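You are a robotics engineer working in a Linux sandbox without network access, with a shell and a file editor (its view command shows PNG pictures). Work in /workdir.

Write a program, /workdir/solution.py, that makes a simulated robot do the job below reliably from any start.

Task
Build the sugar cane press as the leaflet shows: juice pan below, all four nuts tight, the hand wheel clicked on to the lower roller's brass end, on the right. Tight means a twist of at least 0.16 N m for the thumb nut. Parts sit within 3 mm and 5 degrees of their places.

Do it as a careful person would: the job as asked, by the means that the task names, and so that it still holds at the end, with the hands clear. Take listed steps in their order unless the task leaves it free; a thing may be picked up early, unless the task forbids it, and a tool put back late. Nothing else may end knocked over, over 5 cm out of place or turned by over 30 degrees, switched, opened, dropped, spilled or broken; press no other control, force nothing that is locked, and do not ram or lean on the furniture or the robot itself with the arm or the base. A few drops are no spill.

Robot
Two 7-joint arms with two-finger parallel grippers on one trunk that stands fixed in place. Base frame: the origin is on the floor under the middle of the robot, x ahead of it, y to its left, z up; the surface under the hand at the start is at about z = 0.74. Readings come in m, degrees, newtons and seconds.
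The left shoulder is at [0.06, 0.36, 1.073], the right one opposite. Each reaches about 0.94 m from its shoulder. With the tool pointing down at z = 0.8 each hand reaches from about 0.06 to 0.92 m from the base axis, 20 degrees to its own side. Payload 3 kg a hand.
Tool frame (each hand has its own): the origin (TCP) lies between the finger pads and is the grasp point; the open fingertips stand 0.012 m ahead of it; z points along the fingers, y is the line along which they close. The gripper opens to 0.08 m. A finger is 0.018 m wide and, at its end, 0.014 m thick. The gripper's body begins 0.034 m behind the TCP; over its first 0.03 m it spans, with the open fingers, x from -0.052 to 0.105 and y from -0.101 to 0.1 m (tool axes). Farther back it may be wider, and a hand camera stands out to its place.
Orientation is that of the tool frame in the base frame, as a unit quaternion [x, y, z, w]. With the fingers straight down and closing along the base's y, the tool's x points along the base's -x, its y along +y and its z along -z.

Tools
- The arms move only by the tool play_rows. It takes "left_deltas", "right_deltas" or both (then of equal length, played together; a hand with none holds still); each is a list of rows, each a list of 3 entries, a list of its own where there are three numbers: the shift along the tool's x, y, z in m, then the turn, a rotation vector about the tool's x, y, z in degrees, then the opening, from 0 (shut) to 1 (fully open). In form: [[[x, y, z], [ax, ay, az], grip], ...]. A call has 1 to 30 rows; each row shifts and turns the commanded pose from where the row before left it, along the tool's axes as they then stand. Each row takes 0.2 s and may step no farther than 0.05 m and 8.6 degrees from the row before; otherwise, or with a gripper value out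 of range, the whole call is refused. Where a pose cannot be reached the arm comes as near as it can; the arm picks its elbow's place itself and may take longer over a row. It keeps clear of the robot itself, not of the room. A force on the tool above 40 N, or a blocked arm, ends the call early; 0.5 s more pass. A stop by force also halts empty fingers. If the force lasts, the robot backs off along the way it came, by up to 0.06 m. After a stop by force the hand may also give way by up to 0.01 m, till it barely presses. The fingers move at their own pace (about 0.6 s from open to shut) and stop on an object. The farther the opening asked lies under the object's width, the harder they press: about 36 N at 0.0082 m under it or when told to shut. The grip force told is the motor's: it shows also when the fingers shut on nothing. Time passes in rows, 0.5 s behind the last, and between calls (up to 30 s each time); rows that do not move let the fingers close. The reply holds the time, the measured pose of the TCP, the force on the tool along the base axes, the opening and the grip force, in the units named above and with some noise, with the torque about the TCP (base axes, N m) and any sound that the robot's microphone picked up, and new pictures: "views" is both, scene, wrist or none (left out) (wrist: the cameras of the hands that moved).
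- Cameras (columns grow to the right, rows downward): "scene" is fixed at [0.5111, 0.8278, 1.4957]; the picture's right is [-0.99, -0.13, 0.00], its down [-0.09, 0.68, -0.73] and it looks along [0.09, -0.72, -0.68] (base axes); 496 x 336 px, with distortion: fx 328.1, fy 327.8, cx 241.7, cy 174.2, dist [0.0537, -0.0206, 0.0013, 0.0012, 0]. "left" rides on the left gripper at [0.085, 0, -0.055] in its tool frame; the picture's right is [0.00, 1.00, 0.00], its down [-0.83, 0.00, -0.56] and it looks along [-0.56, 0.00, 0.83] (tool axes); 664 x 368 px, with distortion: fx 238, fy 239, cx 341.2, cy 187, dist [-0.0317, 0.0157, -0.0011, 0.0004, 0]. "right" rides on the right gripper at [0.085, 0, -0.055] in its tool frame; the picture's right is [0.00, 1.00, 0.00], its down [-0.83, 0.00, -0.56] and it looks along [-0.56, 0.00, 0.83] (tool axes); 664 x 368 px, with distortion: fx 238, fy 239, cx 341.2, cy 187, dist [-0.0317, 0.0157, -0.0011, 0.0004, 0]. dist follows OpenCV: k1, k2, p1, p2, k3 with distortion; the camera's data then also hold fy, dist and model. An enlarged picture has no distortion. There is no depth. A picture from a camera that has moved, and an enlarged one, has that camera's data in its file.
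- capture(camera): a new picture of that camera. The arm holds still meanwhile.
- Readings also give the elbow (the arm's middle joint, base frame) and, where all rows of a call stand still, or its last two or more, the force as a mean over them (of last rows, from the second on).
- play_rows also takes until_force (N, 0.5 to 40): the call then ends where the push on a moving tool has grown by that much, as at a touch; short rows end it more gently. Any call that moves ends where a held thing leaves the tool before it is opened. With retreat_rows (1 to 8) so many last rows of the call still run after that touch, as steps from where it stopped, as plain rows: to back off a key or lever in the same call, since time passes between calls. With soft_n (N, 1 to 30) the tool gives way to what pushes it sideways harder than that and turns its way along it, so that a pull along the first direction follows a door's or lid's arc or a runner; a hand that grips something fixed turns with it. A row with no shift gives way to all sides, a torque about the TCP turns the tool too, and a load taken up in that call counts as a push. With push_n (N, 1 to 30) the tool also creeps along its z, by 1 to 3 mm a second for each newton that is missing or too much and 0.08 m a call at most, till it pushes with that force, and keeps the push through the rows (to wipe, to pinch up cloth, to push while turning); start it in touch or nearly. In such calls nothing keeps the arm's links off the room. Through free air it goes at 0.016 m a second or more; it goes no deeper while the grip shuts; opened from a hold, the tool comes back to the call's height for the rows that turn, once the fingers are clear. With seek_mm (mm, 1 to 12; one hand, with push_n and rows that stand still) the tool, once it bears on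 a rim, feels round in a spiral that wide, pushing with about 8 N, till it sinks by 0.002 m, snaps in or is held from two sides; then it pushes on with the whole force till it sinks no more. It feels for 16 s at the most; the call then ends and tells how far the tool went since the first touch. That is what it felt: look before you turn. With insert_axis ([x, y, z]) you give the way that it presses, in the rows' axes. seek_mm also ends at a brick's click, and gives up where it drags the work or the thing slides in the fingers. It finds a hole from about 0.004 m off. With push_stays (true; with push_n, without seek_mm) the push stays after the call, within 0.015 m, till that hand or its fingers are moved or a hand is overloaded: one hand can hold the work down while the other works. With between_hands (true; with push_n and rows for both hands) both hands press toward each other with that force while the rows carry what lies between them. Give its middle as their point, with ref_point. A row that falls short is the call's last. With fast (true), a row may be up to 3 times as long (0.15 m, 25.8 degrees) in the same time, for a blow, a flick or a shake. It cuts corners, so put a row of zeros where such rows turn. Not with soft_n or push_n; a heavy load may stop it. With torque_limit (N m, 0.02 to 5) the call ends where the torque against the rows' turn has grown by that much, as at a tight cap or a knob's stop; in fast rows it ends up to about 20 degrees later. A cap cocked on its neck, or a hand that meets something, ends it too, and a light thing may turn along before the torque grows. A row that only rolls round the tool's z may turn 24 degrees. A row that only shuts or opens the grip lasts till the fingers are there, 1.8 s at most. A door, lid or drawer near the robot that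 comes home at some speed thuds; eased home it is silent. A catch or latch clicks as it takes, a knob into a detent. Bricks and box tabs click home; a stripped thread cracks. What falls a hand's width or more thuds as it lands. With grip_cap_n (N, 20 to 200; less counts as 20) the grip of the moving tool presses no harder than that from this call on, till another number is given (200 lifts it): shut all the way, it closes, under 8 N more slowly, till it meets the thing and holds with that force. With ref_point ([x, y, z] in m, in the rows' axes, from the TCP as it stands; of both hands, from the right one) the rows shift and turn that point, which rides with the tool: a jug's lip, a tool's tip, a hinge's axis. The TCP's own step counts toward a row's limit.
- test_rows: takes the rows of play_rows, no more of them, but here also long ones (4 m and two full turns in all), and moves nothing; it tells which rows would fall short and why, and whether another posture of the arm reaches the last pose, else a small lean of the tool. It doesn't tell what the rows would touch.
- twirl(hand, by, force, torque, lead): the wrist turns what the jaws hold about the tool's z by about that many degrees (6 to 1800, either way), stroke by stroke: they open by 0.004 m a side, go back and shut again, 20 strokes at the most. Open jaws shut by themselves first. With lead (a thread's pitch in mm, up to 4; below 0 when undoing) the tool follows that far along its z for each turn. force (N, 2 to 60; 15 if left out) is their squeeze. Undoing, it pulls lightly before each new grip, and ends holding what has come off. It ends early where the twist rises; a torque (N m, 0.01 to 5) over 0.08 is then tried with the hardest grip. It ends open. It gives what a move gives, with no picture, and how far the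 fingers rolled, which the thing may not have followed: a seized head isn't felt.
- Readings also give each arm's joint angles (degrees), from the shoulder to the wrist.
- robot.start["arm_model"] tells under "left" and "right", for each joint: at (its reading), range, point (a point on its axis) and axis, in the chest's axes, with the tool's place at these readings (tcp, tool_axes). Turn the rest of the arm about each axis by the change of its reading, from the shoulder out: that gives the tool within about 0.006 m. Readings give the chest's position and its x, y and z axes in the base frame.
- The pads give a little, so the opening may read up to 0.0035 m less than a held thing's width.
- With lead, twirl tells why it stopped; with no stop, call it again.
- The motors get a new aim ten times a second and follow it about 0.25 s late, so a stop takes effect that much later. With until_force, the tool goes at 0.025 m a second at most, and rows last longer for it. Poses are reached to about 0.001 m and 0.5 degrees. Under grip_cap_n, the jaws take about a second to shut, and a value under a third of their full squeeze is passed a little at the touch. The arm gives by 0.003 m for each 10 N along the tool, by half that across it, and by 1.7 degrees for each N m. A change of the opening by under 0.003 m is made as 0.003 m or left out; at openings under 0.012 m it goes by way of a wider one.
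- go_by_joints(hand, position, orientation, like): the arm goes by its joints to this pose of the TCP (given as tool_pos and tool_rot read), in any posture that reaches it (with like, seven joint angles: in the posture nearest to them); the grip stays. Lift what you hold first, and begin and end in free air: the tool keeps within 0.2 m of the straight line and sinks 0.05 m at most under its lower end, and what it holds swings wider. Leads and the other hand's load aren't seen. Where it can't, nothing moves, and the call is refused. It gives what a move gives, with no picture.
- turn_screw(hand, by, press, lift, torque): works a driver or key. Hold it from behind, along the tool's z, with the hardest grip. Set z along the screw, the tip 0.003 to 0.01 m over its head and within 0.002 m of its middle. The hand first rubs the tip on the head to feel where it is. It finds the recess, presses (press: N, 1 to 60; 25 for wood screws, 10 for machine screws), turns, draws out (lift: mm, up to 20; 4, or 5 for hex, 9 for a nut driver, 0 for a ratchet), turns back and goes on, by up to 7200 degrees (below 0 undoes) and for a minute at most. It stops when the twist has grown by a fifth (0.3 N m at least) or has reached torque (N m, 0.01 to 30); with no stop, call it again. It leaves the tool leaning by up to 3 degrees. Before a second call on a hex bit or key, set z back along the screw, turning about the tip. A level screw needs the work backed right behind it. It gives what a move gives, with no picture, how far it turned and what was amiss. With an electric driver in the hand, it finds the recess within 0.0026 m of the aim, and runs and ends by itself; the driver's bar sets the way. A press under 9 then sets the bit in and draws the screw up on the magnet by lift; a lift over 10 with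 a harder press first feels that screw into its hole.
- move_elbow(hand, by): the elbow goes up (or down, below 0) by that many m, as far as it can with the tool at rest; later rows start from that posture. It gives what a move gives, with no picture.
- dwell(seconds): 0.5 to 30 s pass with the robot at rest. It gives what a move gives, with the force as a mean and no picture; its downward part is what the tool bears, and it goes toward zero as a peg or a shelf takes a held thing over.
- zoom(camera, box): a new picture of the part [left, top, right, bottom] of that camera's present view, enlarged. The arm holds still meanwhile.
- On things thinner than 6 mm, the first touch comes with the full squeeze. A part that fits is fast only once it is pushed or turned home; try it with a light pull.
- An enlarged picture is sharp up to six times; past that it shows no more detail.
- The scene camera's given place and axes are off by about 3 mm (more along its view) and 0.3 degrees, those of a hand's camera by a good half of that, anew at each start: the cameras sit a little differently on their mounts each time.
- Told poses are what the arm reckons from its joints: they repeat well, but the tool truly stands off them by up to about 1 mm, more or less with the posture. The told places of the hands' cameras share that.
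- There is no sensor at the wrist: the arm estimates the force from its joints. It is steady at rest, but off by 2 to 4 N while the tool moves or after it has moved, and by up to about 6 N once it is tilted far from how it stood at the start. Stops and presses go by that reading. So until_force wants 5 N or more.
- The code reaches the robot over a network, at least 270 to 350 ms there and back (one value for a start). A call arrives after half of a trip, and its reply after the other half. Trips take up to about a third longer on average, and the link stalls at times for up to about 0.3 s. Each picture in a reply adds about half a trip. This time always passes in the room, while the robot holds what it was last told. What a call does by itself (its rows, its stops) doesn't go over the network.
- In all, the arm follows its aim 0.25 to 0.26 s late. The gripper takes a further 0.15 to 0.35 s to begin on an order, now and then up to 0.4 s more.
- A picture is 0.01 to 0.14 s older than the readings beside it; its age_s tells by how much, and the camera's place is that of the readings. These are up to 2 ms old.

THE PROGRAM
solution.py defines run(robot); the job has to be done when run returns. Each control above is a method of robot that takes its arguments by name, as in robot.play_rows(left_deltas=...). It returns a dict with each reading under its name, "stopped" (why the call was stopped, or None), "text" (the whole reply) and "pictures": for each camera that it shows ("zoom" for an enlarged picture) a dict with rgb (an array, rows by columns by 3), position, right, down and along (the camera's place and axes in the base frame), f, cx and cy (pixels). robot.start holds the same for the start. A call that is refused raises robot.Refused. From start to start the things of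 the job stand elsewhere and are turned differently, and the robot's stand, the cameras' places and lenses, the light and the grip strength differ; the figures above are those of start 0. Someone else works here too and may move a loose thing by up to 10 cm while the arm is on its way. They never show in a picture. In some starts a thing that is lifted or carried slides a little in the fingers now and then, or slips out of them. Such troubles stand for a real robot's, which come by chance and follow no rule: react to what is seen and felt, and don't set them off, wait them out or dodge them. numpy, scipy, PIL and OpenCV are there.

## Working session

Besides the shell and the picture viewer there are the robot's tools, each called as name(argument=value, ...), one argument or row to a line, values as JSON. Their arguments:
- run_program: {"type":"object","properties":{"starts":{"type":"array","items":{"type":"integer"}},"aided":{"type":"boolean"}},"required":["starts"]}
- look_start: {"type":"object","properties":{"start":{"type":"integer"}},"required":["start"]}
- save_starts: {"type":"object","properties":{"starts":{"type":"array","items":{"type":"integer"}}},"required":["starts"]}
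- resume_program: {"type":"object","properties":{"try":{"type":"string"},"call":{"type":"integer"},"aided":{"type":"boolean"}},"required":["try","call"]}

Start 0 reads:
clock: 0.0
left_tool_pos: [0.6113, 0.1602, 1.0946]
left_tool_rot: [0.0, 1.0, 0.0, 0.0]
left_force: [0.0, 0.0, 0.0]
left_moment: [0.0, 0.0, 0.0]
left_grip_width: 0.08
left_grip_force: 0.0
left_joint angles: [12.9, 5.7, 7.4, 107.9, -0.8, 66.4, 20.5]
left_elbow: [0.1679, 0.3249, 1.3789]
right_tool_pos: [0.585, -0.2818, 1.0791]
right_tool_rot: [0.002, 1.0, 0.0, 0.0]
right_force: [0.0, 0.0, 0.0]
right_moment: [0.0, 0.0, 0.0]
right_grip_width: 0.08
right_grip_force: 0.0
right_joint angles: [5.6, -3.2, 2.8, 121.1, 0.2, 62.0, 8.5]
right_elbow: [0.124, -0.3503, 1.3931]
chest position: [-0.0001, -0.0, 1.073]
chest axes: [[1.0, 0.0, 0.0], [0.0, 1.0, 0.0], [0.0, 0.0, 1.0]]
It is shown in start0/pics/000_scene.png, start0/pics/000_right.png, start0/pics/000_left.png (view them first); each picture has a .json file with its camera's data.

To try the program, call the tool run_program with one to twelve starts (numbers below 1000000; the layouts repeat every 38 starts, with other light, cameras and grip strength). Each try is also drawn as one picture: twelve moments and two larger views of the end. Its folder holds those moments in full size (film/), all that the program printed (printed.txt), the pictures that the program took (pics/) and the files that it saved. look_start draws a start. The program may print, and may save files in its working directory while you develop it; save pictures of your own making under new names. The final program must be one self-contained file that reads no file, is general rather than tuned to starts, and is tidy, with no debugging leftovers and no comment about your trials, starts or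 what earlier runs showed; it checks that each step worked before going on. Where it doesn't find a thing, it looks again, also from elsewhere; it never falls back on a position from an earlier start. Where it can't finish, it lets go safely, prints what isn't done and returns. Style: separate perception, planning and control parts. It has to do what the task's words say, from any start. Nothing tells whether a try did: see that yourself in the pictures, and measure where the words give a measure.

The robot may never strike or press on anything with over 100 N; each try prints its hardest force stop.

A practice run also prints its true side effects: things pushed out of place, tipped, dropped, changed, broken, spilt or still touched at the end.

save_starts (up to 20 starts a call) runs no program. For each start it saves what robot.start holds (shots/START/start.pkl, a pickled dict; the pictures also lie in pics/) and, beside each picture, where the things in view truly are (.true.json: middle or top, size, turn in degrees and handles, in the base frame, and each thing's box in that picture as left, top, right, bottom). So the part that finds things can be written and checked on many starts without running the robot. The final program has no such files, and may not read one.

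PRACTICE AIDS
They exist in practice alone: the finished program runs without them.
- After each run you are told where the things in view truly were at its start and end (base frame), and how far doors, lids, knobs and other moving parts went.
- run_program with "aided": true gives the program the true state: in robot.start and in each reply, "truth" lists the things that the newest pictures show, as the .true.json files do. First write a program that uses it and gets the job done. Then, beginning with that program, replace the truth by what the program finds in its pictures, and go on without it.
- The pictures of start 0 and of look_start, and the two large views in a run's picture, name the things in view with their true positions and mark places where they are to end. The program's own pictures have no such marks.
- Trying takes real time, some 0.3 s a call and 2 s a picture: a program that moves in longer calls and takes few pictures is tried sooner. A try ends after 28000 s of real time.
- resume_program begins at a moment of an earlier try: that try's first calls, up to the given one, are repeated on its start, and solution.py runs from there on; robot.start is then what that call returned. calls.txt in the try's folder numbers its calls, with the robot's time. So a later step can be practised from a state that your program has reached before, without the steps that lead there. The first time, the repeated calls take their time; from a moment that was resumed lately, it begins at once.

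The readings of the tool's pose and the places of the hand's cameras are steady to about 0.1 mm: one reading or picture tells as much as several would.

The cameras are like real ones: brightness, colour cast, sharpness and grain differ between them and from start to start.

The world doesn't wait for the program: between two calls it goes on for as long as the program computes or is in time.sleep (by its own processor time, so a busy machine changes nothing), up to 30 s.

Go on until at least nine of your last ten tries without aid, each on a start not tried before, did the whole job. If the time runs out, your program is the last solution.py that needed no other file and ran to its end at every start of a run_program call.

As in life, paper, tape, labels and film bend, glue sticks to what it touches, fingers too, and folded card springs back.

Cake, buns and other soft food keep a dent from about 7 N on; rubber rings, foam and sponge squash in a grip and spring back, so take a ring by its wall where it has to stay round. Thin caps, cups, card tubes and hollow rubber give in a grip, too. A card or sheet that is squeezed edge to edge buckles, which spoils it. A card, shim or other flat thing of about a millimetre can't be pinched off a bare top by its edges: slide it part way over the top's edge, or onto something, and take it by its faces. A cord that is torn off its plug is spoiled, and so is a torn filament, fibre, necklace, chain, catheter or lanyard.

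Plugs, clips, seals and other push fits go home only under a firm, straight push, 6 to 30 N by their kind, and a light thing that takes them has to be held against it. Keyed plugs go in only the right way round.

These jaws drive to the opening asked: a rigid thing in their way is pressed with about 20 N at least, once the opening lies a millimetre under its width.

```bash
cd /workdir; ls -laR . | head -50; cat start0/pics/*.json; nproc; free -g; python3 -c "import cv2, scipy, numpy; print(cv2.__version__, scipy.__version__, numpy.__version__)"; pip list 2>/dev/null
```

```text
.:
total 16
drwxr-xr-x  4 agent agent 4096 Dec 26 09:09 .
drwxr-xr-x 22 root  root  4096 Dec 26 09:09 ..
drwxr-xr-x  2 agent agent 4096 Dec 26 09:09 pics
drwxr-xr-x  3 agent agent 4096 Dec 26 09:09 start0

./pics:
total 8
drwxr-xr-x 2 agent agent 4096 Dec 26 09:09 .
drwxr-xr-x 4 agent agent 4096 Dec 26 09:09 ..

./start0:
total 12
drwxr-xr-x 3 agent agent 4096 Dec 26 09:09 .
drwxr-xr-x 4 agent agent 4096 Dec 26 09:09 ..
drwxr-xr-x 2 agent agent 4096 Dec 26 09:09 pics

./start0/pics:
total 964
drwxr-xr-x 2 agent agent   4096 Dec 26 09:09 .
drwxr-xr-x 3 agent agent   4096 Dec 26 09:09 ..
-rw-r--r-- 1 agent agent    276 Jan  1  1970 000_left.json
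-rw-r--r-- 1 agent agent 398479 Jan  1  1970 000_left.png
-rw-r--r-- 1 agent agent    277 Jan  1  1970 000_right.json
-rw-r--r-- 1 agent agent 311211 Jan  1  1970 000_right.png
-rw-r--r-- 1 agent agent    276 Jan  1  1970 000_scene.json
-rw-r--r-- 1 agent agent 253840 Jan  1  1970 000_scene.png
{"position": [0.5262, 0.1605, 1.1491], "right": [0.0004, 1.0, -0.0005], "down": [0.8259, -0.0001, 0.5638], "along": [0.5638, -0.0006, -0.8259], "f": 238.0, "cx": 341.2, "cy": 187.0, "fy": 239.0, "dist": [-0.0317, 0.0157, -0.0011, 0.0004, 0], "model": "radial", "age_s": 0.072}{"position": [0.5001, -0.2809, 1.1341], "right": [0.0036, 1.0, -0.0003], "down": [0.8263, -0.0028, 0.5633], "along": [0.5633, -0.0023, -0.8263], "f": 238.0, "cx": 341.2, "cy": 187.0, "fy": 239.0, "dist": [-0.0317, 0.0157, -0.0011, 0.0004, 0], "model": "radial", "age_s": 0.086}{"position": [0.5111, 0.8278, 1.4957], "right": [-0.9921, -0.1258, 0.0], "down": [-0.086, 0.6784, -0.7297], "along": [0.0918, -0.7239, -0.6838], "f": 328.1, "cx": 241.7, "cy": 174.2, "fy": 327.8, "dist": [0.0537, -0.0206, 0.0013, 0.0012, 0], "model": "radial", "age_s": 0.077}2
               total        used        free      shared  buff/cache   available
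Mem:               3           0           3           0           0           3
Swap:              0           0           0
4.12.0 1.16.1 2.3.5
```

View /workdir/start0/pics/000_scene.png

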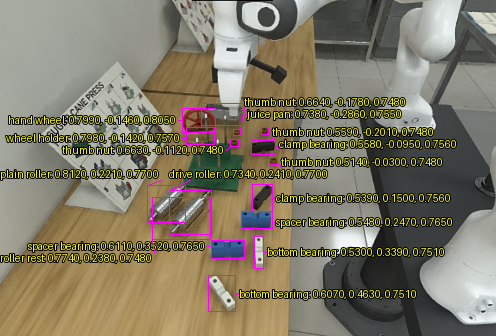

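View /workdir/start0/pics/000_right.png

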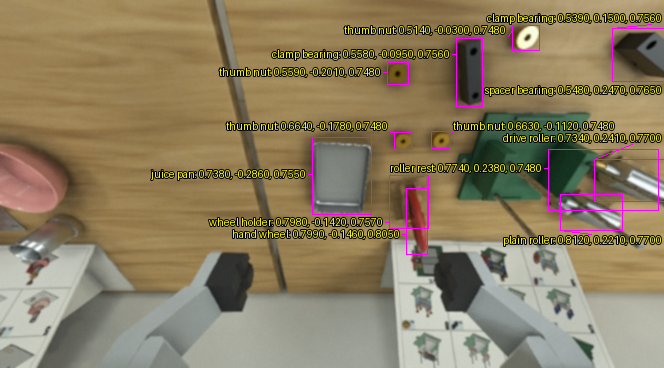

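View /workdir/start0/pics/000_left.png

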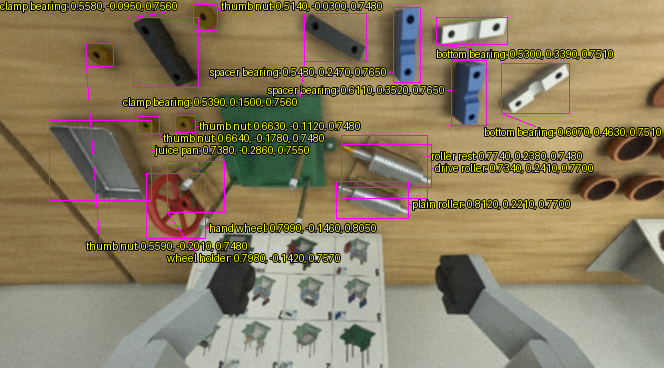

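save_starts(
  starts=[0,1,2,3,4,5,6,7,8,9,10,11,12,13,14,15,16,17,18,19],
)

```text
shots/0: start.pkl, pics/000_scene.true.json, pics/000_right.true.json, pics/000_left.true.json
shots/1: start.pkl, pics/000_scene.true.json, pics/000_right.true.json, pics/000_left.true.json
shots/2: start.pkl, pics/000_scene.true.json, pics/000_right.true.json, pics/000_left.true.json
shots/3: start.pkl, pics/000_scene.true.json, pics/000_right.true.json, pics/000_left.true.json
shots/4: start.pkl, pics/000_scene.true.json, pics/000_right.true.json, pics/000_left.true.json
shots/5: start.pkl, pics/000_scene.true.json, pics/000_right.true.json, pics/000_left.true.json
shots/6: start.pkl, pics/000_scene.true.json, pics/000_right.true.json, pics/000_left.true.json
shots/7: start.pkl, pics/000_scene.true.json, pics/000_right.true.json, pics/000_left.true.json
shots/8: start.pkl, pics/000_scene.true.json, pics/000_right.true.json, pics/000_left.true.json
shots/9: start.pkl, pics/000_scene.true.json, pics/000_right.true.json, pics/000_left.true.json
shots/10: start.pkl, pics/000_scene.true.json, pics/000_right.true.json, pics/000_left.true.json
shots/11: start.pkl, pics/000_scene.true.json, pics/000_right.true.json, pics/000_left.true.json
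shots/12: start.pkl, pics/000_scene.true.json, pics/000_right.true.json, pics/000_left.true.json
shots/13: start.pkl, pics/000_scene.true.json, pics/000_right.true.json, pics/000_left.true.json
shots/14: start.pkl, pics/000_scene.true.json, pics/000_right.true.json, pics/000_left.true.json
shots/15: start.pkl, pics/000_scene.true.json, pics/000_right.true.json, pics/000_left.true.json
shots/16: start.pkl, pics/000_scene.true.json, pics/000_right.true.json, pics/000_left.true.json
shots/17: start.pkl, pics/000_scene.true.json, pics/000_right.true.json, pics/000_left.true.json
shots/18: start.pkl, pics/000_scene.true.json, pics/000_right.true.json, pics/000_left.true.json
shots/19: start.pkl, pics/000_scene.true.json, pics/000_right.true.json, pics/000_left.true.json
```

look_start(
  start=1,
)

```text
clock: 0.0
left_tool_pos: [0.5591, 0.2909, 1.1621]
left_tool_rot: [0.0, 1.0, 0.0, -0.001]
left_force: [0.0, 0.0, 0.0]
left_moment: [0.0, 0.0, 0.0]
left_grip_width: 0.0799
left_grip_force: 0.0
left_joint angles: [4.7, -10.4, 3.0, 116.8, 0.6, 73.6, 7.4]
left_elbow: [0.084, 0.3538, 1.399]
right_tool_pos: [0.6561, -0.2385, 1.1221]
right_tool_rot: [0.0, 1.0, 0.0, 0.0]
right_force: [0.0, 0.0, 0.0]
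right_moment: [0.0, 0.0, 0.0]
right_grip_width: 0.0799
right_grip_force: 0.1
right_joint angles: [6.8, 8.8, 5.1, 99.7, -0.8, 71.5, 12.1]
right_elbow: [0.1881, -0.3368, 1.373]
chest position: [0.0001, -0.0001, 1.0731]
chest axes: [[1.0, 0.0, 0.0], [0.0, 1.0, 0.0], [0.0, 0.0, 1.0]]
pictures: runs/002_start1/pics/000_scene.png, runs/002_start1/pics/000_right.png, runs/002_start1/pics/000_left.png
```

```bash
cd /workdir; ls -R shots/0; python3 -c "
import json,pickle
for c in ['scene','left','right']:
    d=json.load(open(f'shots/0/pics/000_{c}.true.json'))
    print(c, type(d))
    if c=='scene':
        for x in (d if isinstance(d,list) else d.items()): print(x)
s=pickle.load(open('shots/0/start.pkl','rb'))
for k,v in s.items():
    if k!='pictures': print(k, v)
print({c:{k:(v if k!='rgb' else v.shape) for k,v in p.items()} for c,p in s['pictures'].items()})
"
```

```text
shots/0:
pics
start.pkl

shots/0/pics:
000_left.json
000_left.png
000_left.true.json
000_right.json
000_right.png
000_right.true.json
000_scene.json
000_scene.png
000_scene.true.json
scene <class 'dict'>
('time_s', 0.0)
('things', [{'name': 'juice pan', 'centre': [0.738, -0.286, 0.755], 'size': [0.098, 0.15, 0.03], 'yaw': 87.0, 'tilt': 0, 'foot_top_z': [0.74, 0.77], 'box': [201, 103, 243, 125]}, {'name': 'bottom bearing', 'centre': [0.53, 0.339, 0.751], 'size': [0.02, 0.084, 0.022], 'yaw': 8.0, 'tilt': 0, 'foot_top_z': [0.74, 0.762], 'box': [254, 236, 263, 268]}, {'name': 'bottom bearing', 'centre': [0.607, 0.463, 0.751], 'size': [0.02, 0.084, 0.022], 'yaw': 43.0, 'tilt': 0, 'foot_top_z': [0.74, 0.762], 'box': [208, 275, 235, 311]}, {'name': 'spacer bearing', 'centre': [0.548, 0.247, 0.765], 'size': [0.02, 0.084, 0.05], 'yaw': 96.0, 'tilt': 0, 'foot_top_z': [0.74, 0.79], 'box': [241, 211, 272, 228]}, {'name':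 'spacer bearing', 'centre': [0.611, 0.352, 0.765], 'size': [0.02, 0.084, 0.05], 'yaw': 100.0, 'tilt': 0, 'foot_top_z': [0.74, 0.79], 'box': [211, 240, 244, 258]}, {'name': 'clamp bearing', 'centre': [0.539, 0.15, 0.756], 'size': [0.02, 0.084, 0.032], 'yaw': 153.0, 'tilt': 0, 'foot_top_z': [0.74, 0.772], 'box': [252, 184, 272, 211]}, {'name': 'clamp bearing', 'centre': [0.558, -0.095, 0.756], 'size': [0.02, 0.084, 0.032], 'yaw': 110.0, 'tilt': 0, 'foot_top_z': [0.74, 0.772], 'box': [251, 140, 275, 154]}, {'name': 'drive roller', 'centre': [0.734, 0.241, 0.77], 'size': [0.044, 0.044, 0.178], 'yaw': 157.0, 'tilt': 90, 'foot_top_z': [0.746, 0.794], 'box': [169, 190, 211, 234]}, {'name': 'plain roller', 'centre': [0.812, 0.221, 0.77], 'size': [0.044, 0.044, 0.152], 'yaw': 157.0, 'tilt': 90, 'foot_top_z': [0.746, 0.794], 'box': [147, 185, 185, 222]}, {'name': 'thumb nut', 'centre': [0.514, -0.03, 0.748], 'size': [0.028, 0.028, 0.017], 'yaw': 162.0, 'tilt': 0, 'foot_top_z': [0.74, 0.757], 'box': [269, 157, 277, 164]}, {'name': 'thumb nut', 'centre': [0.663, -0.112, 0.748], 'size': [0.028, 0.028, 0.017], 'yaw': -61.0, 'tilt': 0, 'foot_top_z': [0.74, 0.757], 'box': [230, 139, 238, 146]}, {'name': 'thumb nut', 'centre': [0.559, -0.201, 0.748], 'size': [0.028, 0.028, 0.017], 'yaw': 154.0, 'tilt': 0, 'foot_top_z': [0.74, 0.757], 'box': [261, 127, 268, 134]}, {'name': 'thumb nut', 'centre': [0.664, -0.178, 0.748], 'size': [0.028, 0.028, 0.017], 'yaw': -177.0, 'tilt': 0, 'foot_top_z': [0.74, 0.757], 'box': [233, 129, 240, 135]}, {'name': 'hand wheel', 'centre': [0.799, -0.146, 0.805], 'size': [0.119, 0.119, 0.031], 'yaw': 105.0, 'tilt': 92, 'foot_top_z': [0.745, 0.865], 'box': [182, 108, 215, 132]}, {'name': 'roller rest', 'centre': [0.774, 0.238, 0.748], 'size': [0.12, 0.136, 0.016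], 'yaw': -113.0, 'tilt': 0, 'foot_top_z': [0.74, 0.756], 'box': [152, 197, 210, 239]}, {'name': 'wheel holder', 'centre': [0.798, -0.142, 0.757], 'size': [0.07, 0.1, 0.034], 'yaw': -75.0, 'tilt': 0, 'foot_top_z': [0.74, 0.774], 'box': [186, 127, 214, 144]}])
left <class 'dict'>
right <class 'dict'>
stopped None
text clock: 0.0
left_tool_pos: [0.6113, 0.1602, 1.0946]
left_tool_rot: [0.0, 1.0, 0.0, 0.0]
left_force: [0.0, 0.0, 0.0]
left_moment: [0.0, 0.0, 0.0]
left_grip_width: 0.08
left_grip_force: 0.0
left_joint angles: [12.9, 5.7, 7.4, 107.9, -0.8, 66.4, 20.5]
left_elbow: [0.1679, 0.3249, 1.3789]
right_tool_pos: [0.585, -0.2818, 1.0791]
right_tool_rot: [0.002, 1.0, 0.0, 0.0]
right_force: [0.0, 0.0, 0.0]
right_moment: [0.0, 0.0, 0.0]
right_grip_width: 0.08
right_grip_force: 0.0
right_joint angles: [5.6, -3.2, 2.8, 121.1, 0.2, 62.0, 8.5]
right_elbow: [0.124, -0.3503, 1.3931]
chest position: [-0.0001, -0.0, 1.073]
chest axes: [[1.0, 0.0, 0.0], [0.0, 1.0, 0.0], [0.0, 0.0, 1.0]]
clock 0.0
left_tool_pos [0.6113, 0.1602, 1.0946]
left_tool_rot [0.0, 1.0, 0.0, 0.0]
left_force [0.0, 0.0, 0.0]
left_moment [0.0, 0.0, 0.0]
left_grip_width 0.08
left_grip_force 0.0
left_joint angles [12.9, 5.7, 7.4, 107.9, -0.8, 66.4, 20.5]
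left_elbow [0.1679, 0.3249, 1.3789]
right_tool_pos [0.585, -0.2818, 1.0791]
right_tool_rot [0.002, 1.0, 0.0, 0.0]
right_force [0.0, 0.0, 0.0]
right_moment [0.0, 0.0, 0.0]
right_grip_width 0.08
right_grip_force 0.0
right_joint angles [5.6, -3.2, 2.8, 121.1, 0.2, 62.0, 8.5]
right_elbow [0.124, -0.3503, 1.3931]
chest position [-0.0001, -0.0, 1.073]
chest axes [[1.0, 0.0, 0.0], [0.0, 1.0, 0.0], [0.0, 0.0, 1.0]]
arm_model {'left': {'at': [12.85, 5.72, 7.35, 107.88, -0.83, 66.41, 20.51], 'range': [[-164.0, 164.0], [-99.0, 99.0], [-164.0, 164.0], [6.0, 174.0], [-164.0, 164.0], [-33.0, 179.0], [-209.0, 119.0]], 'point': [[0.06, 0.36, 0.0], [0.06, 0.36, 0.0], [0.0907, 0.353, 0.3144], [0.1677, 0.3246, 0.3063], [0.5288, 0.1909, 0.2284], [0.5288, 0.1909, 0.2284], [0.6113, 0.1601, 0.1215]], 'axis': [[0.0, 0.0, -1.0], [0.2224, 0.9749, 0.0], [-0.0972, 0.0222, -0.995], [0.3448, 0.9386, -0.0128], [-0.8587, 0.3208, 0.3996], [0.3502, 0.9367, 0.0005], [-0.0007, -0.0003, 1.0]], 'slides': [False, False, False, False, False, False, False], 'tcp': [0.6113, 0.1602, 0.0215], 'tool_axes': [[-1.0, -0.0002, -0.0007], [-0.0002, 1.0, 0.0003], [0.0007, 0.0003, -1.0]]}, 'right': {'at': [5.61, -3.15, 2.8, 121.09, 0.21, 62.04, 8.49], 'range': [[-164.0, 164.0], [-99.0, 99.0], [-164.0, 164.0], [6.0, 174.0], [-164.0, 164.0], [-33.0, 179.0], [-209.0, 119.0]], 'point': [[0.06, -0.36, 0.0], [0.06, -0.36, 0.0], [0.0427, -0.3617, 0.3155], [0.1242, -0.3496, 0.3201], [0.4981, -0.2947, 0.213], [0.4981, -0.2947, 0.213], [0.5852, -0.2819, 0.106]], 'axis': [[0.0, 0.0, 1.0], [-0.0977, 0.9952, 0.0], [-0.0547, -0.0054, 0.9985], [-0.1462, 0.9893, -0.0027], [0.8741, 0.1279, -0.4686], [-0.1445, 0.9895, 0.0006], [0.0003, 0.0006, -1.0]], 'slides': [False, False, False, False, False, False, False], 'tcp': [0.5852, -0.2818, 0.006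], 'tool_axes': [[-1.0, 0.0032, -0.0003], [0.0032, 1.0, 0.0006], [0.0003, 0.0006, -1.0]]}}
{'scene': {'position': array([0.5111, 0.8278, 1.4957]), 'right': array([-0.9921, -0.1258,  0.    ]), 'down': array([-0.086 ,  0.6784, -0.7297]), 'along': array([ 0.0918, -0.7239, -0.6838]), 'f': 328.1, 'cx': 241.7, 'cy': 174.2, 'fy': 327.8, 'dist': array([ 0.0537, -0.0206,  0.0013,  0.0012,  0.    ]), 'model': 'radial', 'age_s': 0.077, 'rgb': (336, 496, 3)}, 'right': {'position': array([ 0.5001, -0.2809,  1.1341]), 'right': array([ 3.6e-03,  1.0e+00, -3.0e-04]), 'down': array([ 0.8263, -0.0028,  0.5633]), 'along': array([ 0.5633, -0.0023, -0.8263]), 'f': 238.0, 'cx': 341.2, 'cy': 187.0, 'fy': 239.0, 'dist': array([-0.0317,  0.0157, -0.0011,  0.0004,  0.    ]), 'model': 'radial', 'age_s': 0.086, 'rgb': (368, 664, 3)}, 'left': {'position': array([0.5262, 0.1605, 1.1491]), 'right': array([ 4.e-04,  1.e+00, -5.e-04]), 'down': array([ 8.259e-01, -1.000e-04,  5.638e-01]), 'along': array([ 5.638e-01, -6.000e-04, -8.259e-01]), 'f': 238.0, 'cx': 341.2, 'cy': 187.0, 'fy': 239.0, 'dist': array([-0.0317,  0.0157, -0.0011,  0.0004,  0.    ]), 'model': 'radial', 'age_s': 0.072, 'rgb': (368, 664, 3)}}
```

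View /workdir/runs/002_start1/pics/000_scene.png

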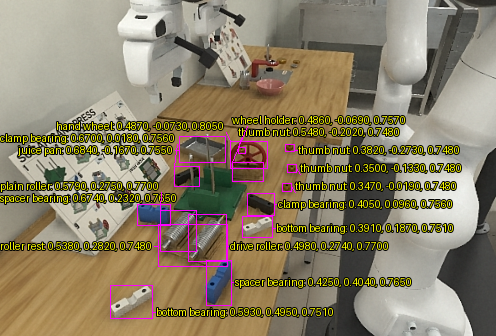

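save_starts(
  starts=[20,21,22,23,24,25,26,27,28,29,30,31,32,33,34,35,36,37],
)

```text
shots/20: start.pkl, pics/000_scene.true.json, pics/000_right.true.json, pics/000_left.true.json
shots/21: start.pkl, pics/000_scene.true.json, pics/000_right.true.json, pics/000_left.true.json
shots/22: start.pkl, pics/000_scene.true.json, pics/000_right.true.json, pics/000_left.true.json
shots/23: start.pkl, pics/000_scene.true.json, pics/000_right.true.json, pics/000_left.true.json
shots/24: start.pkl, pics/000_scene.true.json, pics/000_right.true.json, pics/000_left.true.json
shots/25: start.pkl, pics/000_scene.true.json, pics/000_right.true.json, pics/000_left.true.json
shots/26: start.pkl, pics/000_scene.true.json, pics/000_right.true.json, pics/000_left.true.json
shots/27: start.pkl, pics/000_scene.true.json, pics/000_right.true.json, pics/000_left.true.json
shots/28: start.pkl, pics/000_scene.true.json, pics/000_right.true.json, pics/000_left.true.json
shots/29: start.pkl, pics/000_scene.true.json, pics/000_right.true.json, pics/000_left.true.json
shots/30: start.pkl, pics/000_scene.true.json, pics/000_right.true.json, pics/000_left.true.json
shots/31: start.pkl, pics/000_scene.true.json, pics/000_right.true.json, pics/000_left.true.json
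shots/32: start.pkl, pics/000_scene.true.json, pics/000_right.true.json, pics/000_left.true.json
shots/33: start.pkl, pics/000_scene.true.json, pics/000_right.true.json, pics/000_left.true.json
shots/34: start.pkl, pics/000_scene.true.json, pics/000_right.true.json, pics/000_left.true.json
shots/35: start.pkl, pics/000_scene.true.json, pics/000_right.true.json, pics/000_left.true.json
shots/36: start.pkl, pics/000_scene.true.json, pics/000_right.true.json, pics/000_left.true.json
shots/37: start.pkl, pics/000_scene.true.json, pics/000_right.true.json, pics/000_left.true.json
```

```bash
cd /workdir; python3 -c "
import json,pickle,glob
import numpy as np
for s in range(38):
    T={}
    for c in ['scene','left','right']:
        d=json.load(open(f'shots/{s}/pics/000_{c}.true.json'))
        for t in d['things']:
            T[(t['name'],tuple(t['centre']))]=t
    st=pickle.load(open(f'shots/{s}/start.pkl','rb'))
    print(s, len(T), st['left_tool_pos'], st['right_tool_pos'], st['pictures']['scene']['position'], st['chest position'])
    print('   ', '; '.join(f\"{k[0][:5]}{k[0].split()[1][0]} {t['centre'][0]:.2f},{t['centre'][1]:.2f},{t['yaw']:.0f},{t['tilt']}\" for k,t in sorted(T.items())))
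"
mkdir -p dev
cat > dev/mont.py <<'E'
import sys,cv2,numpy as np
out=sys.argv[1]; cols=int(sys.argv[2]); sc=float(sys.argv[3]); fs=sys.argv[4:]
ims=[cv2.imread(f) for f in fs]
ims=[cv2.resize(i,None,fx=sc,fy=sc,interpolation=cv2.INTER_CUBIC if sc>1 else cv2.INTER_AREA) for i in ims]
h=max(i.shape[0] for i in ims); w=max(i.shape[1] for i in ims)
rows=(len(ims)+cols-1)//cols
M=np.zeros((rows*h,cols*w,3),np.uint8)
for k,i in enumerate(ims):
    M[k//cols*h:k//cols*h+i.shape[0],k%cols*w:k%cols*w+i.shape[1]]=i
cv2.imwrite(out,M)
E
python3 dev/mont.py /tmp/m.png 4 1 $(for s in 0 1 2 3 4 5 6 7 8 9 10 11; do echo shots/$s/pics/000_scene.png; done)
```

```text
0 16 [0.6113, 0.1602, 1.0946] [0.585, -0.2818, 1.0791] [0.5111 0.8278 1.4957] [-0.0001, -0.0, 1.073]
    bottob 0.53,0.34,8,0; bottob 0.61,0.46,43,0; clampb 0.54,0.15,153,0; clampb 0.56,-0.10,110,0; driver 0.73,0.24,157,90; hand w 0.80,-0.15,105,92; juicep 0.74,-0.29,87,0; plainr 0.81,0.22,157,90; roller 0.77,0.24,-113,0; spaceb 0.55,0.25,96,0; spaceb 0.61,0.35,100,0; thumbn 0.51,-0.03,162,0; thumbn 0.56,-0.20,154,0; thumbn 0.66,-0.11,-61,0; thumbn 0.66,-0.18,-177,0; wheelh 0.80,-0.14,-75,0
1 16 [0.5591, 0.2909, 1.1621] [0.6561, -0.2385, 1.1221] [0.2223 0.927  1.4225] [0.0001, -0.0001, 1.0731]
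    bottob 0.39,0.19,-44,0; bottob 0.59,0.49,146,0; clampb 0.41,0.10,69,0; clampb 0.67,0.02,148,0; driver 0.50,0.27,172,90; hand w 0.49,-0.07,101,92; juicep 0.68,-0.17,-106,0; plainr 0.58,0.28,172,90; roller 0.54,0.28,-98,0; spaceb 0.42,0.40,172,0; spaceb 0.67,0.23,-85,0; thumbn 0.35,-0.02,163,0; thumbn 0.35,-0.13,-132,0; thumbn 0.38,-0.27,-62,0; thumbn 0.55,-0.20,-177,0; wheelh 0.49,-0.07,-79,0
2 15 [0.6243, 0.2354, 1.1273] [0.5342, -0.3624, 1.1742] [-0.0583 -0.7237  2.314 ] [-0.0002, -0.0, 1.0731]
    bottob 0.57,0.39,-80,0; bottob 0.64,0.48,90,0; clampb 0.52,0.14,54,0; clampb 0.55,-0.12,-96,0; driver 0.71,0.28,-166,90; hand w 0.77,-0.20,125,92; juicep 0.70,-0.33,95,0; plainr 0.78,0.31,-166,90; roller 0.74,0.30,-76,0; spaceb 0.53,0.22,106,0; spaceb 0.82,0.14,25,0; thumbn 0.51,-0.04,25,0; thumbn 0.52,-0.23,155,0; thumbn 0.53,0.01,123,0; thumbn 0.58,-0.18,-68,0
3 14 [0.5174, 0.1217, 1.1158] [0.4856, -0.2525, 1.1067] [0.227  0.6742 1.5871] [0.0, 0.0001, 1.0731]
    bottob 0.46,0.42,1,0; bottob 0.57,0.36,-160,0; clampb 0.47,0.15,-46,0; clampb 0.57,-0.14,-31,0; driver 0.68,0.37,161,90; hand w 0.75,-0.11,113,92; juicep 0.63,-0.28,-53,0; plainr 0.76,0.36,161,90; spaceb 0.45,0.25,-17,0; spaceb 0.55,0.12,-6,0; thumbn 0.48,-0.13,-157,0; thumbn 0.49,0.02,148,0; thumbn 0.51,-0.23,-175,0; thumbn 0.52,-0.06,-44,0
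4 16 [0.4925, 0.2332, 1.1317] [0.6451, -0.1839, 1.1461] [0.4409 0.9053 1.5382] [0.0001, -0.0001, 1.0732]
    bottob 0.44,0.30,27,0; bottob 0.62,0.59,-82,0; clampb 0.50,0.16,35,0; clampb 0.63,0.21,-64,0; driver 0.63,0.34,180,90; hand w 0.67,-0.12,117,92; juicep 0.73,-0.25,-94,0; plainr 0.71,0.35,180,90; roller 0.67,0.35,-90,0; spaceb 0.54,0.35,-52,0; spaceb 0.68,0.48,91,0; thumbn 0.48,-0.13,-38,0; thumbn 0.52,0.02,119,0; thumbn 0.56,-0.19,75,0; thumbn 0.59,-0.25,-31,0; wheelh 0.67,-0.12,-63,0
5 15 [0.6706, 0.1791, 1.0686] [0.5146, -0.3024, 1.0976] [ 0.0963 -1.2788  1.989 ] [0.0001, -0.0001, 1.073]
    bottob 0.58,0.24,-21,0; bottob 0.71,0.34,-132,0; clampb 0.61,-0.03,-17,0; clampb 0.69,0.10,-76,0; driver 0.80,0.24,178,90; hand w 0.80,-0.20,61,92; juicep 0.73,-0.37,-73,0; plainr 0.88,0.25,178,90; roller 0.84,0.25,-92,0; spaceb 0.53,0.13,-9,0; spaceb 0.67,0.23,16,0; thumbn 0.55,-0.15,171,0; thumbn 0.55,-0.20,-6,0; thumbn 0.56,-0.26,-50,0; thumbn 0.65,-0.21,-161,0
6 16 [0.613, 0.2028, 1.1065] [0.587, -0.3275, 1.1485] [0.3581 0.8241 1.5522] [-0.0001, -0.0, 1.073]Traceback (most recent call last):
  File "<string>", line 12, in <module>
    print('   ', '; '.join(f"{k[0][:5]}{k[0].split()[1][0]} {t['centre'][0]:.2f},{t['centre'][1]:.2f},{t['yaw']:.0f},{t['tilt']}" for k,t in sorted(T.items())))
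                 ~~~~~~~~~^^^^^^^^^^^^^^^^^^^^^^^^^^^^^^^^^^^^^^^^^^^^^^^^^^^^^^^^^^^^^^^^^^^^^^^^^^^^^^^^^^^^^^^^^^^^^^^^^^^^^^^^^^^^^^^^^^^^^^^^^^^^^^^^^^^^^
  File "<string>", line 12, in <genexpr>
    print('   ', '; '.join(f"{k[0][:5]}{k[0].split()[1][0]} {t['centre'][0]:.2f},{t['centre'][1]:.2f},{t['yaw']:.0f},{t['tilt']}" for k,t in sorted(T.items())))
                                        ~~~~~~~~~~~~^^^
IndexError: list index out of range
```

View /tmp/m.png

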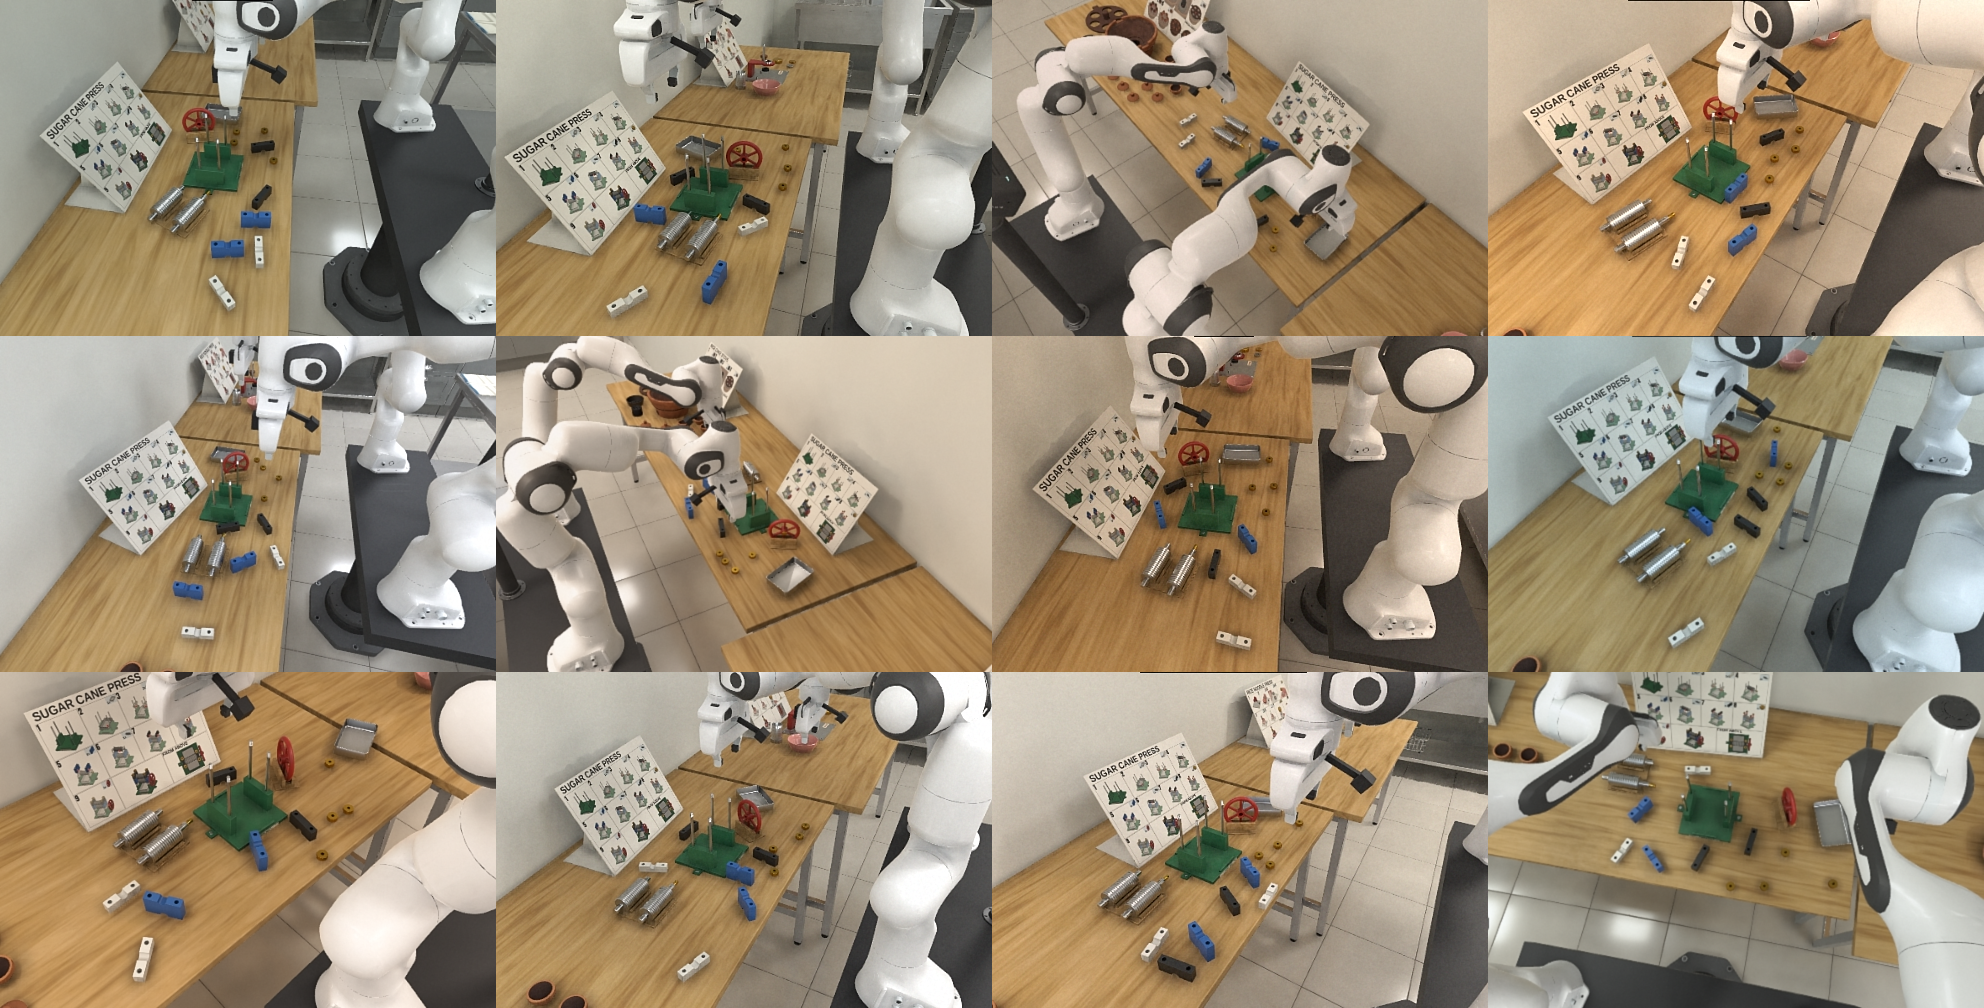

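```bash
cd /workdir; python3 -c "
import json,pickle,glob
import numpy as np
for s in range(38):
    T={}
    for c in ['scene','left','right']:
        d=json.load(open(f'shots/{s}/pics/000_{c}.true.json'))
        for t in d['things']:
            T[(t['name'],tuple(t['centre']))]=t
    st=pickle.load(open(f'shots/{s}/start.pkl','rb'))
    print(s, len(T), '; '.join(f\"{k[0][:2]}{k[0].split()[-1][0]} {t['centre'][0]*100:.0f},{t['centre'][1]*100:.0f},{t['yaw']:.0f}\" for k,t in sorted(T.items()) if 'nut' not in k[0] and 'rest' not in k[0] and 'holder' not in k[0]))
    names=set(k[0] for k in T)
    if s==0: N0=names
    if names-N0: print('   extra', [t for k,t in T.items() if k[0] not in N0])
"
cat > solution.py <<'E'
import numpy as np
from scipy.spatial.transform import Rotation as R
from PIL import Image
def run(robot):
    r=robot.zoom(camera='scene',box=[20,0,240,135])
    print(r['text'])
    print({k:(v if k!='rgb' else v.shape) for k,v in r['pictures']['zoom'].items()})
    robot.zoom(camera='scene',box=[25,10,125,80])
    robot.zoom(camera='scene',box=[120,0,220,70])
    robot.zoom(camera='scene',box=[50,70,150,140])
    robot.zoom(camera='scene',box=[130,50,230,120])
    robot.zoom(camera='scene',box=[180,60,310,180])
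    robot.zoom(camera='scene',box=[100,120,220,210])
    robot.zoom(camera='scene',box=[90,160,290,310])
    robot.zoom(camera='scene',box=[260,35,390,125])
E
```

```text
0 16 bob 53,34,8; bob 61,46,43; clb 54,15,153; clb 56,-10,110; drr 73,24,157; haw 80,-15,105; jup 74,-29,87; plr 81,22,157; spb 55,25,96; spb 61,35,100
1 16 bob 39,19,-44; bob 59,50,146; clb 40,10,69; clb 67,2,148; drr 50,27,172; haw 49,-7,101; jup 68,-17,-106; plr 58,28,172; spb 42,40,172; spb 67,23,-85
2 15 bob 57,39,-80; bob 64,48,90; clb 52,14,54; clb 55,-12,-96; drr 71,28,-166; haw 77,-20,125; jup 70,-33,95; plr 78,31,-166; spb 53,22,106; spb 82,14,25
3 14 bob 46,42,1; bob 57,36,-160; clb 47,15,-46; clb 57,-14,-31; drr 68,37,161; haw 75,-11,113; jup 63,-28,-53; plr 76,36,161; spb 45,25,-17; spb 55,12,-6
4 16 bob 44,30,27; bob 62,59,-82; clb 50,16,35; clb 63,21,-64; drr 63,34,180; haw 67,-12,117; jup 73,-25,-94; plr 71,35,180; spb 54,35,-52; spb 68,48,91
5 15 bob 58,24,-21; bob 71,34,-132; clb 61,-3,-17; clb 69,10,-76; drr 80,24,178; haw 80,-20,61; jup 73,-37,-73; plr 88,25,178; spb 53,13,-9; spb 67,23,16
6 16 bob 41,36,59; bob 41,51,85; clb 50,30,-2; clb 70,-1,134; drr 58,34,169; haw 66,-14,115; jup 49,-23,-84; lel 88,11,-93; plr 66,34,169; spb 41,21,37; spb 71,15,28
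   extra [{'name': 'leaflet', 'centre': [0.875, 0.108, 0.873], 'size': [0.42, 0.193, 0.265], 'yaw': -93.0, 'tilt': 0, 'foot_top_z': [0.74, 1.005], 'box': [423, 170, 690, 335]}]
7 15 bob 48,55,-29; bob 50,32,151; clb 47,21,-105; clb 49,10,-121; drr 62,41,162; haw 67,-2,103; jup 70,-24,-97; plr 70,40,162; spb 52,-12,19; spb 60,26,69
8 16 bob 39,60,-138; bob 54,55,-177; clb 42,11,-100; clb 69,14,163; drr 59,39,-172; haw 58,-0,60; jup 55,-26,25; plr 67,42,-172; spb 43,25,-118; spb 45,50,-59
9 15 bob 48,51,-18; bob 78,23,113; clb 50,4,-102; clb 79,2,-6; drr 67,36,180; haw 61,-8,64; jup 67,-27,47; plr 75,38,180; spb 46,27,-134; spb 53,16,-94
10 14 bob 56,19,2; bob 72,47,-173; clb 63,50,-82; clb 64,27,-122; drr 83,37,-179; haw 80,-7,123; jup 79,-22,-63; plr 91,39,-179; spb 62,42,66; spb 64,15,56
11 16 bob 48,28,-113; bob 80,11,-170; clb 50,4,-107; clb 58,-11,-97; drr 71,32,-180; haw 70,-21,111; jup 69,-35,108; lel 97,12,-85; plr 79,33,-180; spb 47,18,137; spb 62,26,-121
   extra [{'name': 'leaflet', 'centre': [0.966, 0.12, 0.873], 'size': [0.42, 0.193, 0.265], 'yaw': -85.0, 'tilt': 0, 'foot_top_z': [0.74, 1.005], 'box': [431, 194, 691, 352]}]
12 14 bob 50,14,130; bob 87,35,78; clb 49,5,127; clb 51,-4,172; drr 63,29,180; haw 68,-12,102; jup 71,-31,43; plr 71,30,180; spb 51,45,-144; spb 78,21,-12
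13 16 bob 46,7,-28; bob 48,38,167; clb 40,20,172; clb 64,-9,91; drr 60,22,167; haw 67,-18,79; jup 52,-32,87; plr 68,21,167; spb 47,18,13; spb 56,53,-22
14 16 bob 54,33,120; bob 60,21,-35; clb 49,19,175; clb 53,-5,-111; drr 70,20,178; haw 68,-22,96; jup 67,-42,42; lel 97,-7,-92; plr 78,21,178; spb 53,5,-97; spb 56,-16,136
   extra [{'name': 'leaflet', 'centre': [0.973, -0.066, 0.873], 'size': [0.42, 0.193, 0.265], 'yaw': -92.0, 'tilt': 0, 'foot_top_z': [0.74, 1.005], 'box': [381, 279, 557, 376]}]
15 16 bob 42,48,5; bob 46,30,42; clb 39,33,13; clb 47,-0,155; drr 60,31,-173; haw 70,-12,118; jup 73,-28,-68; lel 84,18,-91; plr 67,33,-173; spb 43,22,70; spb 44,13,54
   extra [{'name': 'leaflet', 'centre': [0.839, 0.176, 0.873], 'size': [0.42, 0.193, 0.265], 'yaw': -91.0, 'tilt': 0, 'foot_top_z': [0.74, 1.005], 'box': [400, 186, 693, 375]}]
16 16 bob 49,43,-80; bob 55,27,-125; clb 46,15,-97; clb 47,9,95; drr 64,36,-176; haw 67,-7,93; jup 82,-10,160; plr 72,38,-176; spb 50,36,79; spb 57,50,-94
17 16 bob 46,25,-65; bob 70,32,92; clb 52,-6,117; clb 72,-14,-43; drr 57,18,170; haw 60,-22,108; jup 67,-37,177; plr 66,18,170; spb 65,42,-55; spb 78,9,136
18 15 bob 66,20,89; bob 75,38,47; clb 57,-1,-74; clb 60,-11,111; drr 79,20,-162; haw 77,-27,90; jup 75,-41,-3; plr 86,24,-162; spb 58,27,-105; spb 59,12,-91
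19 16 bob 37,24,-24; bob 38,35,-2; clb 44,13,-178; clb 63,-16,5; drr 57,27,179; haw 46,-16,81; jup 64,-37,-115; plr 65,28,179; spb 44,33,27; spb 60,15,81
20 16 bob 61,18,179; bob 82,8,108; clb 52,-3,22; clb 55,31,-131; drr 72,20,-180; haw 71,-29,112; jup 81,-41,-84; plr 80,22,-180; spb 49,21,-175; spb 58,10,-82
21 15 bob 49,38,132; bob 55,53,-132; clb 50,-3,82; clb 77,24,22; drr 63,36,-176; haw 70,-10,107; jup 62,-25,60; plr 71,38,-176; spb 44,10,-175; spb 50,27,14
22 14 bob 52,28,108; bob 75,21,91; clb 47,5,96; clb 67,-5,92; drr 64,29,-163; haw 64,-12,77; jup 81,-26,106; plr 71,33,-163; spb 46,11,-100; spb 54,38,0
23 16 bob 44,34,-96; bob 71,43,-125; clb 41,15,-118; clb 53,-1,-118; drr 54,39,-176; haw 70,-6,112; jup 58,-24,-15; plr 62,41,-176; spb 42,41,106; spb 67,27,179
24 16 bob 57,56,91; bob 60,39,-116; clb 47,32,63; clb 60,30,-102; drr 70,31,174; haw 60,-9,80; jup 63,-24,-29; plr 78,31,174; spb 48,17,-121; spb 59,47,75
25 14 bob 56,25,-47; bob 59,15,111; clb 60,0,-55; clb 64,-24,169; drr 75,22,-170; haw 75,-29,59; jup 76,-42,-88; plr 82,25,-170; spb 57,8,-90; spb 65,35,96
26 16 bob 46,19,119; bob 60,23,89; clb 45,6,-22; clb 78,18,9; drr 65,37,174; haw 78,-11,104; jup 60,-28,-66; plr 73,37,174; spb 50,46,147; spb 52,8,23
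27 14 bob 46,27,127; bob 50,36,-12; clb 46,16,-11; clb 57,24,-118; drr 66,20,-178; haw 65,-23,63; jup 66,-41,115; plr 74,22,-178; spb 55,-26,-157; spb 55,11,-116
28 16 bob 44,12,129; bob 45,49,-13; clb 36,7,-2; clb 45,3,54; drr 63,29,152; haw 66,-18,89; jup 60,-31,5; lel 88,12,-92; plr 71,27,152; spb 48,26,-155; spb 57,16,-84
   extra [{'name': 'leaflet', 'centre': [0.883, 0.123, 0.873], 'size': [0.42, 0.193, 0.265], 'yaw': -92.0, 'tilt': 0, 'foot_top_z': [0.74, 1.005], 'box': [400, 190, 692, 368]}]
29 15 bob 47,11,-13; bob 54,7,-12; clb 44,-18,13; clb 45,-6,8; drr 68,26,157; haw 73,-22,108; jup 76,-35,-102; plr 75,24,157; spb 55,-13,7; spb 78,10,79
30 16 bob 47,34,-88; bob 50,20,-89; clb 52,12,-92; clb 70,11,-99; drr 63,24,-168; haw 71,-22,114; jup 69,-38,-172; plr 70,27,-168; spb 45,4,-91; spb 50,44,32
31 15 bob 50,43,-17; bob 65,38,5; clb 59,18,79; clb 59,-14,70; drr 74,26,-180; haw 79,-14,89; jup 79,-33,86; plr 82,28,-180; spb 55,28,-163; spb 64,25,-65
32 16 bob 44,26,82; bob 65,39,82; clb 46,14,-164; clb 67,-10,93; drr 57,22,178; haw 66,-18,101; jup 62,-38,56; plr 65,23,178; spb 46,40,-41; spb 49,-5,8
33 14 bob 48,32,154; bob 57,40,-28; clb 48,16,-42; clb 58,-21,-120; drr 62,19,-172; haw 72,-18,69; jup 65,-38,-77; plr 70,21,-172; spb 49,-12,129; spb 51,-2,-112
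34 14 bob 58,26,99; bob 91,12,171; clb 59,0,-136; clb 72,-19,-173; drr 73,19,168; haw 84,-23,64; jup 72,-38,-10; plr 81,19,168; spb 60,11,-20; spb 77,39,119
35 16 bob 53,28,-137; bob 67,42,133; clb 53,16,84; clb 82,19,165; drr 63,16,171; haw 64,-22,100; jup 69,-38,97; plr 71,16,171; spb 48,43,-147; spb 49,1,-154
36 16 bob 61,29,-57; bob 71,48,172; clb 51,-1,-132; clb 61,21,111; drr 73,30,159; haw 82,-14,57; jup 70,-29,173; plr 81,28,159; spb 54,46,-14; spb 55,12,54
37 15 bob 47,37,-172; bob 73,39,-102; clb 52,-1,-122; clb 62,52,106; drr 55,36,178; haw 73,-3,90; jup 70,-19,-163; plr 62,37,178; spb 46,16,146; spb 75,29,-10
```

run_program(
  starts=[8],
  aided=true,
)

```text
start 8: the program ran to its end; ended at 4 s after 9 calls; force stops 0; side effects: none; picture: runs/004_start8/film.png
truly, at the start (base frame, m): juice pan middle [0.546, -0.265, 0.755], turned 25.0 degrees; bottom bearing middle [0.543, 0.552, 0.751], turned -177.0 degrees; bottom bearing middle [0.388, 0.604, 0.751], turned -138.0 degrees; spacer bearing middle [0.427, 0.252, 0.765], turned -118.0 degrees; spacer bearing middle [0.454, 0.504, 0.765], turned -59.0 degrees; clamp bearing middle [0.416, 0.109, 0.756], turned -100.0 degrees; clamp bearing middle [0.69, 0.137, 0.756], turned 163.0 degrees; drive roller middle [0.594, 0.393, 0.77], turned -172.0 degrees; plain roller middle [0.672, 0.418, 0.77], turned -172.0 degrees; thumb nut middle [0.323, 0.144, 0.748], turned -173.0 degrees; thumb nut middle [0.387, 0.029, 0.748], turned -6.0 degrees; thumb nut middle [0.378, -0.022, 0.748], turned -177.0 degrees; thumb nut middle [0.53, -0.128, 0.748], turned -110.0 degrees; hand wheel middle [0.584, -0.001, 0.805], turned 60.0 degrees; wheel holder middle [0.586, 0.003,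 0.757], turned -120.0 degrees; roller rest middle [0.63, 0.412, 0.748], turned -82.0 degrees
truly, at the end (base frame, m): juice pan middle [0.546, -0.265, 0.755], turned 25.0 degrees; bottom bearing middle [0.543, 0.552, 0.751], turned -177.0 degrees; bottom bearing middle [0.388, 0.604, 0.751], turned -138.0 degrees; spacer bearing middle [0.427, 0.252, 0.765], turned -118.0 degrees; spacer bearing middle [0.454, 0.504, 0.765], turned -59.0 degrees; clamp bearing middle [0.416, 0.109, 0.756], turned -100.0 degrees; clamp bearing middle [0.69, 0.137, 0.756], turned 163.0 degrees; drive roller middle [0.594, 0.393, 0.77], turned -172.0 degrees; plain roller middle [0.672, 0.418, 0.77], turned -172.0 degrees; thumb nut middle [0.323, 0.144, 0.748], turned -173.0 degrees; thumb nut middle [0.387, 0.029, 0.748], turned -6.0 degrees; thumb nut middle [0.378, -0.022, 0.748], turned -177.0 degrees; thumb nut middle [0.53, -0.128, 0.748], turned -110.0 degrees; hand wheel middle [0.584, -0.001, 0.805], turned 60.0 degrees; wheel holder middle [0.586, 0.003, 0.757], turned -120.0 degrees; roller rest middle [0.63, 0.412, 0.748], turned -82.0 degrees
2.28 times; it has an f, cx and cy of its own
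{'position': array([-0.0535,  0.7478,  1.5913]), 'right': array([-0.6746, -0.7382,  0.    ]), 'down': array([-0.5625,  0.5141, -0.6475]), 'along': array([ 0.478 , -0.4368, -0.7621]), 'f': 1046.7, 'cx': 499.7, 'cy': 396.1, 'age_s': 0.108, 'rgb': (331, 496, 3)}
```

```bash
cd /workdir; ls runs/004_start8 runs/004_start8/pics; cat runs/004_start8/calls.txt; python3 dev/mont.py /tmp/m.png 3 1.3 runs/004_start8/pics/*zoom*.png
```

```text
runs/004_start8:
calls.txt
film
film.png
pics
printed.txt
solution.py

runs/004_start8/pics:
000_left.json
000_left.png
000_right.json
000_right.png
000_scene.json
000_scene.png
001_zoom.json
001_zoom.png
002_zoom.json
002_zoom.png
003_zoom.json
003_zoom.png
004_zoom.json
004_zoom.png
005_zoom.json
005_zoom.png
006_zoom.json
006_zoom.png
007_zoom.json
007_zoom.png
008_zoom.json
008_zoom.png
009_zoom.json
009_zoom.png
1 0.2 s zoom
2 0.7 s zoom
3 1.2 s zoom
4 1.7 s zoom
5 2.2 s zoom
6 2.7 s zoom
7 3.1 s zoom
8 3.6 s zoom
9 4.0 s zoom
```

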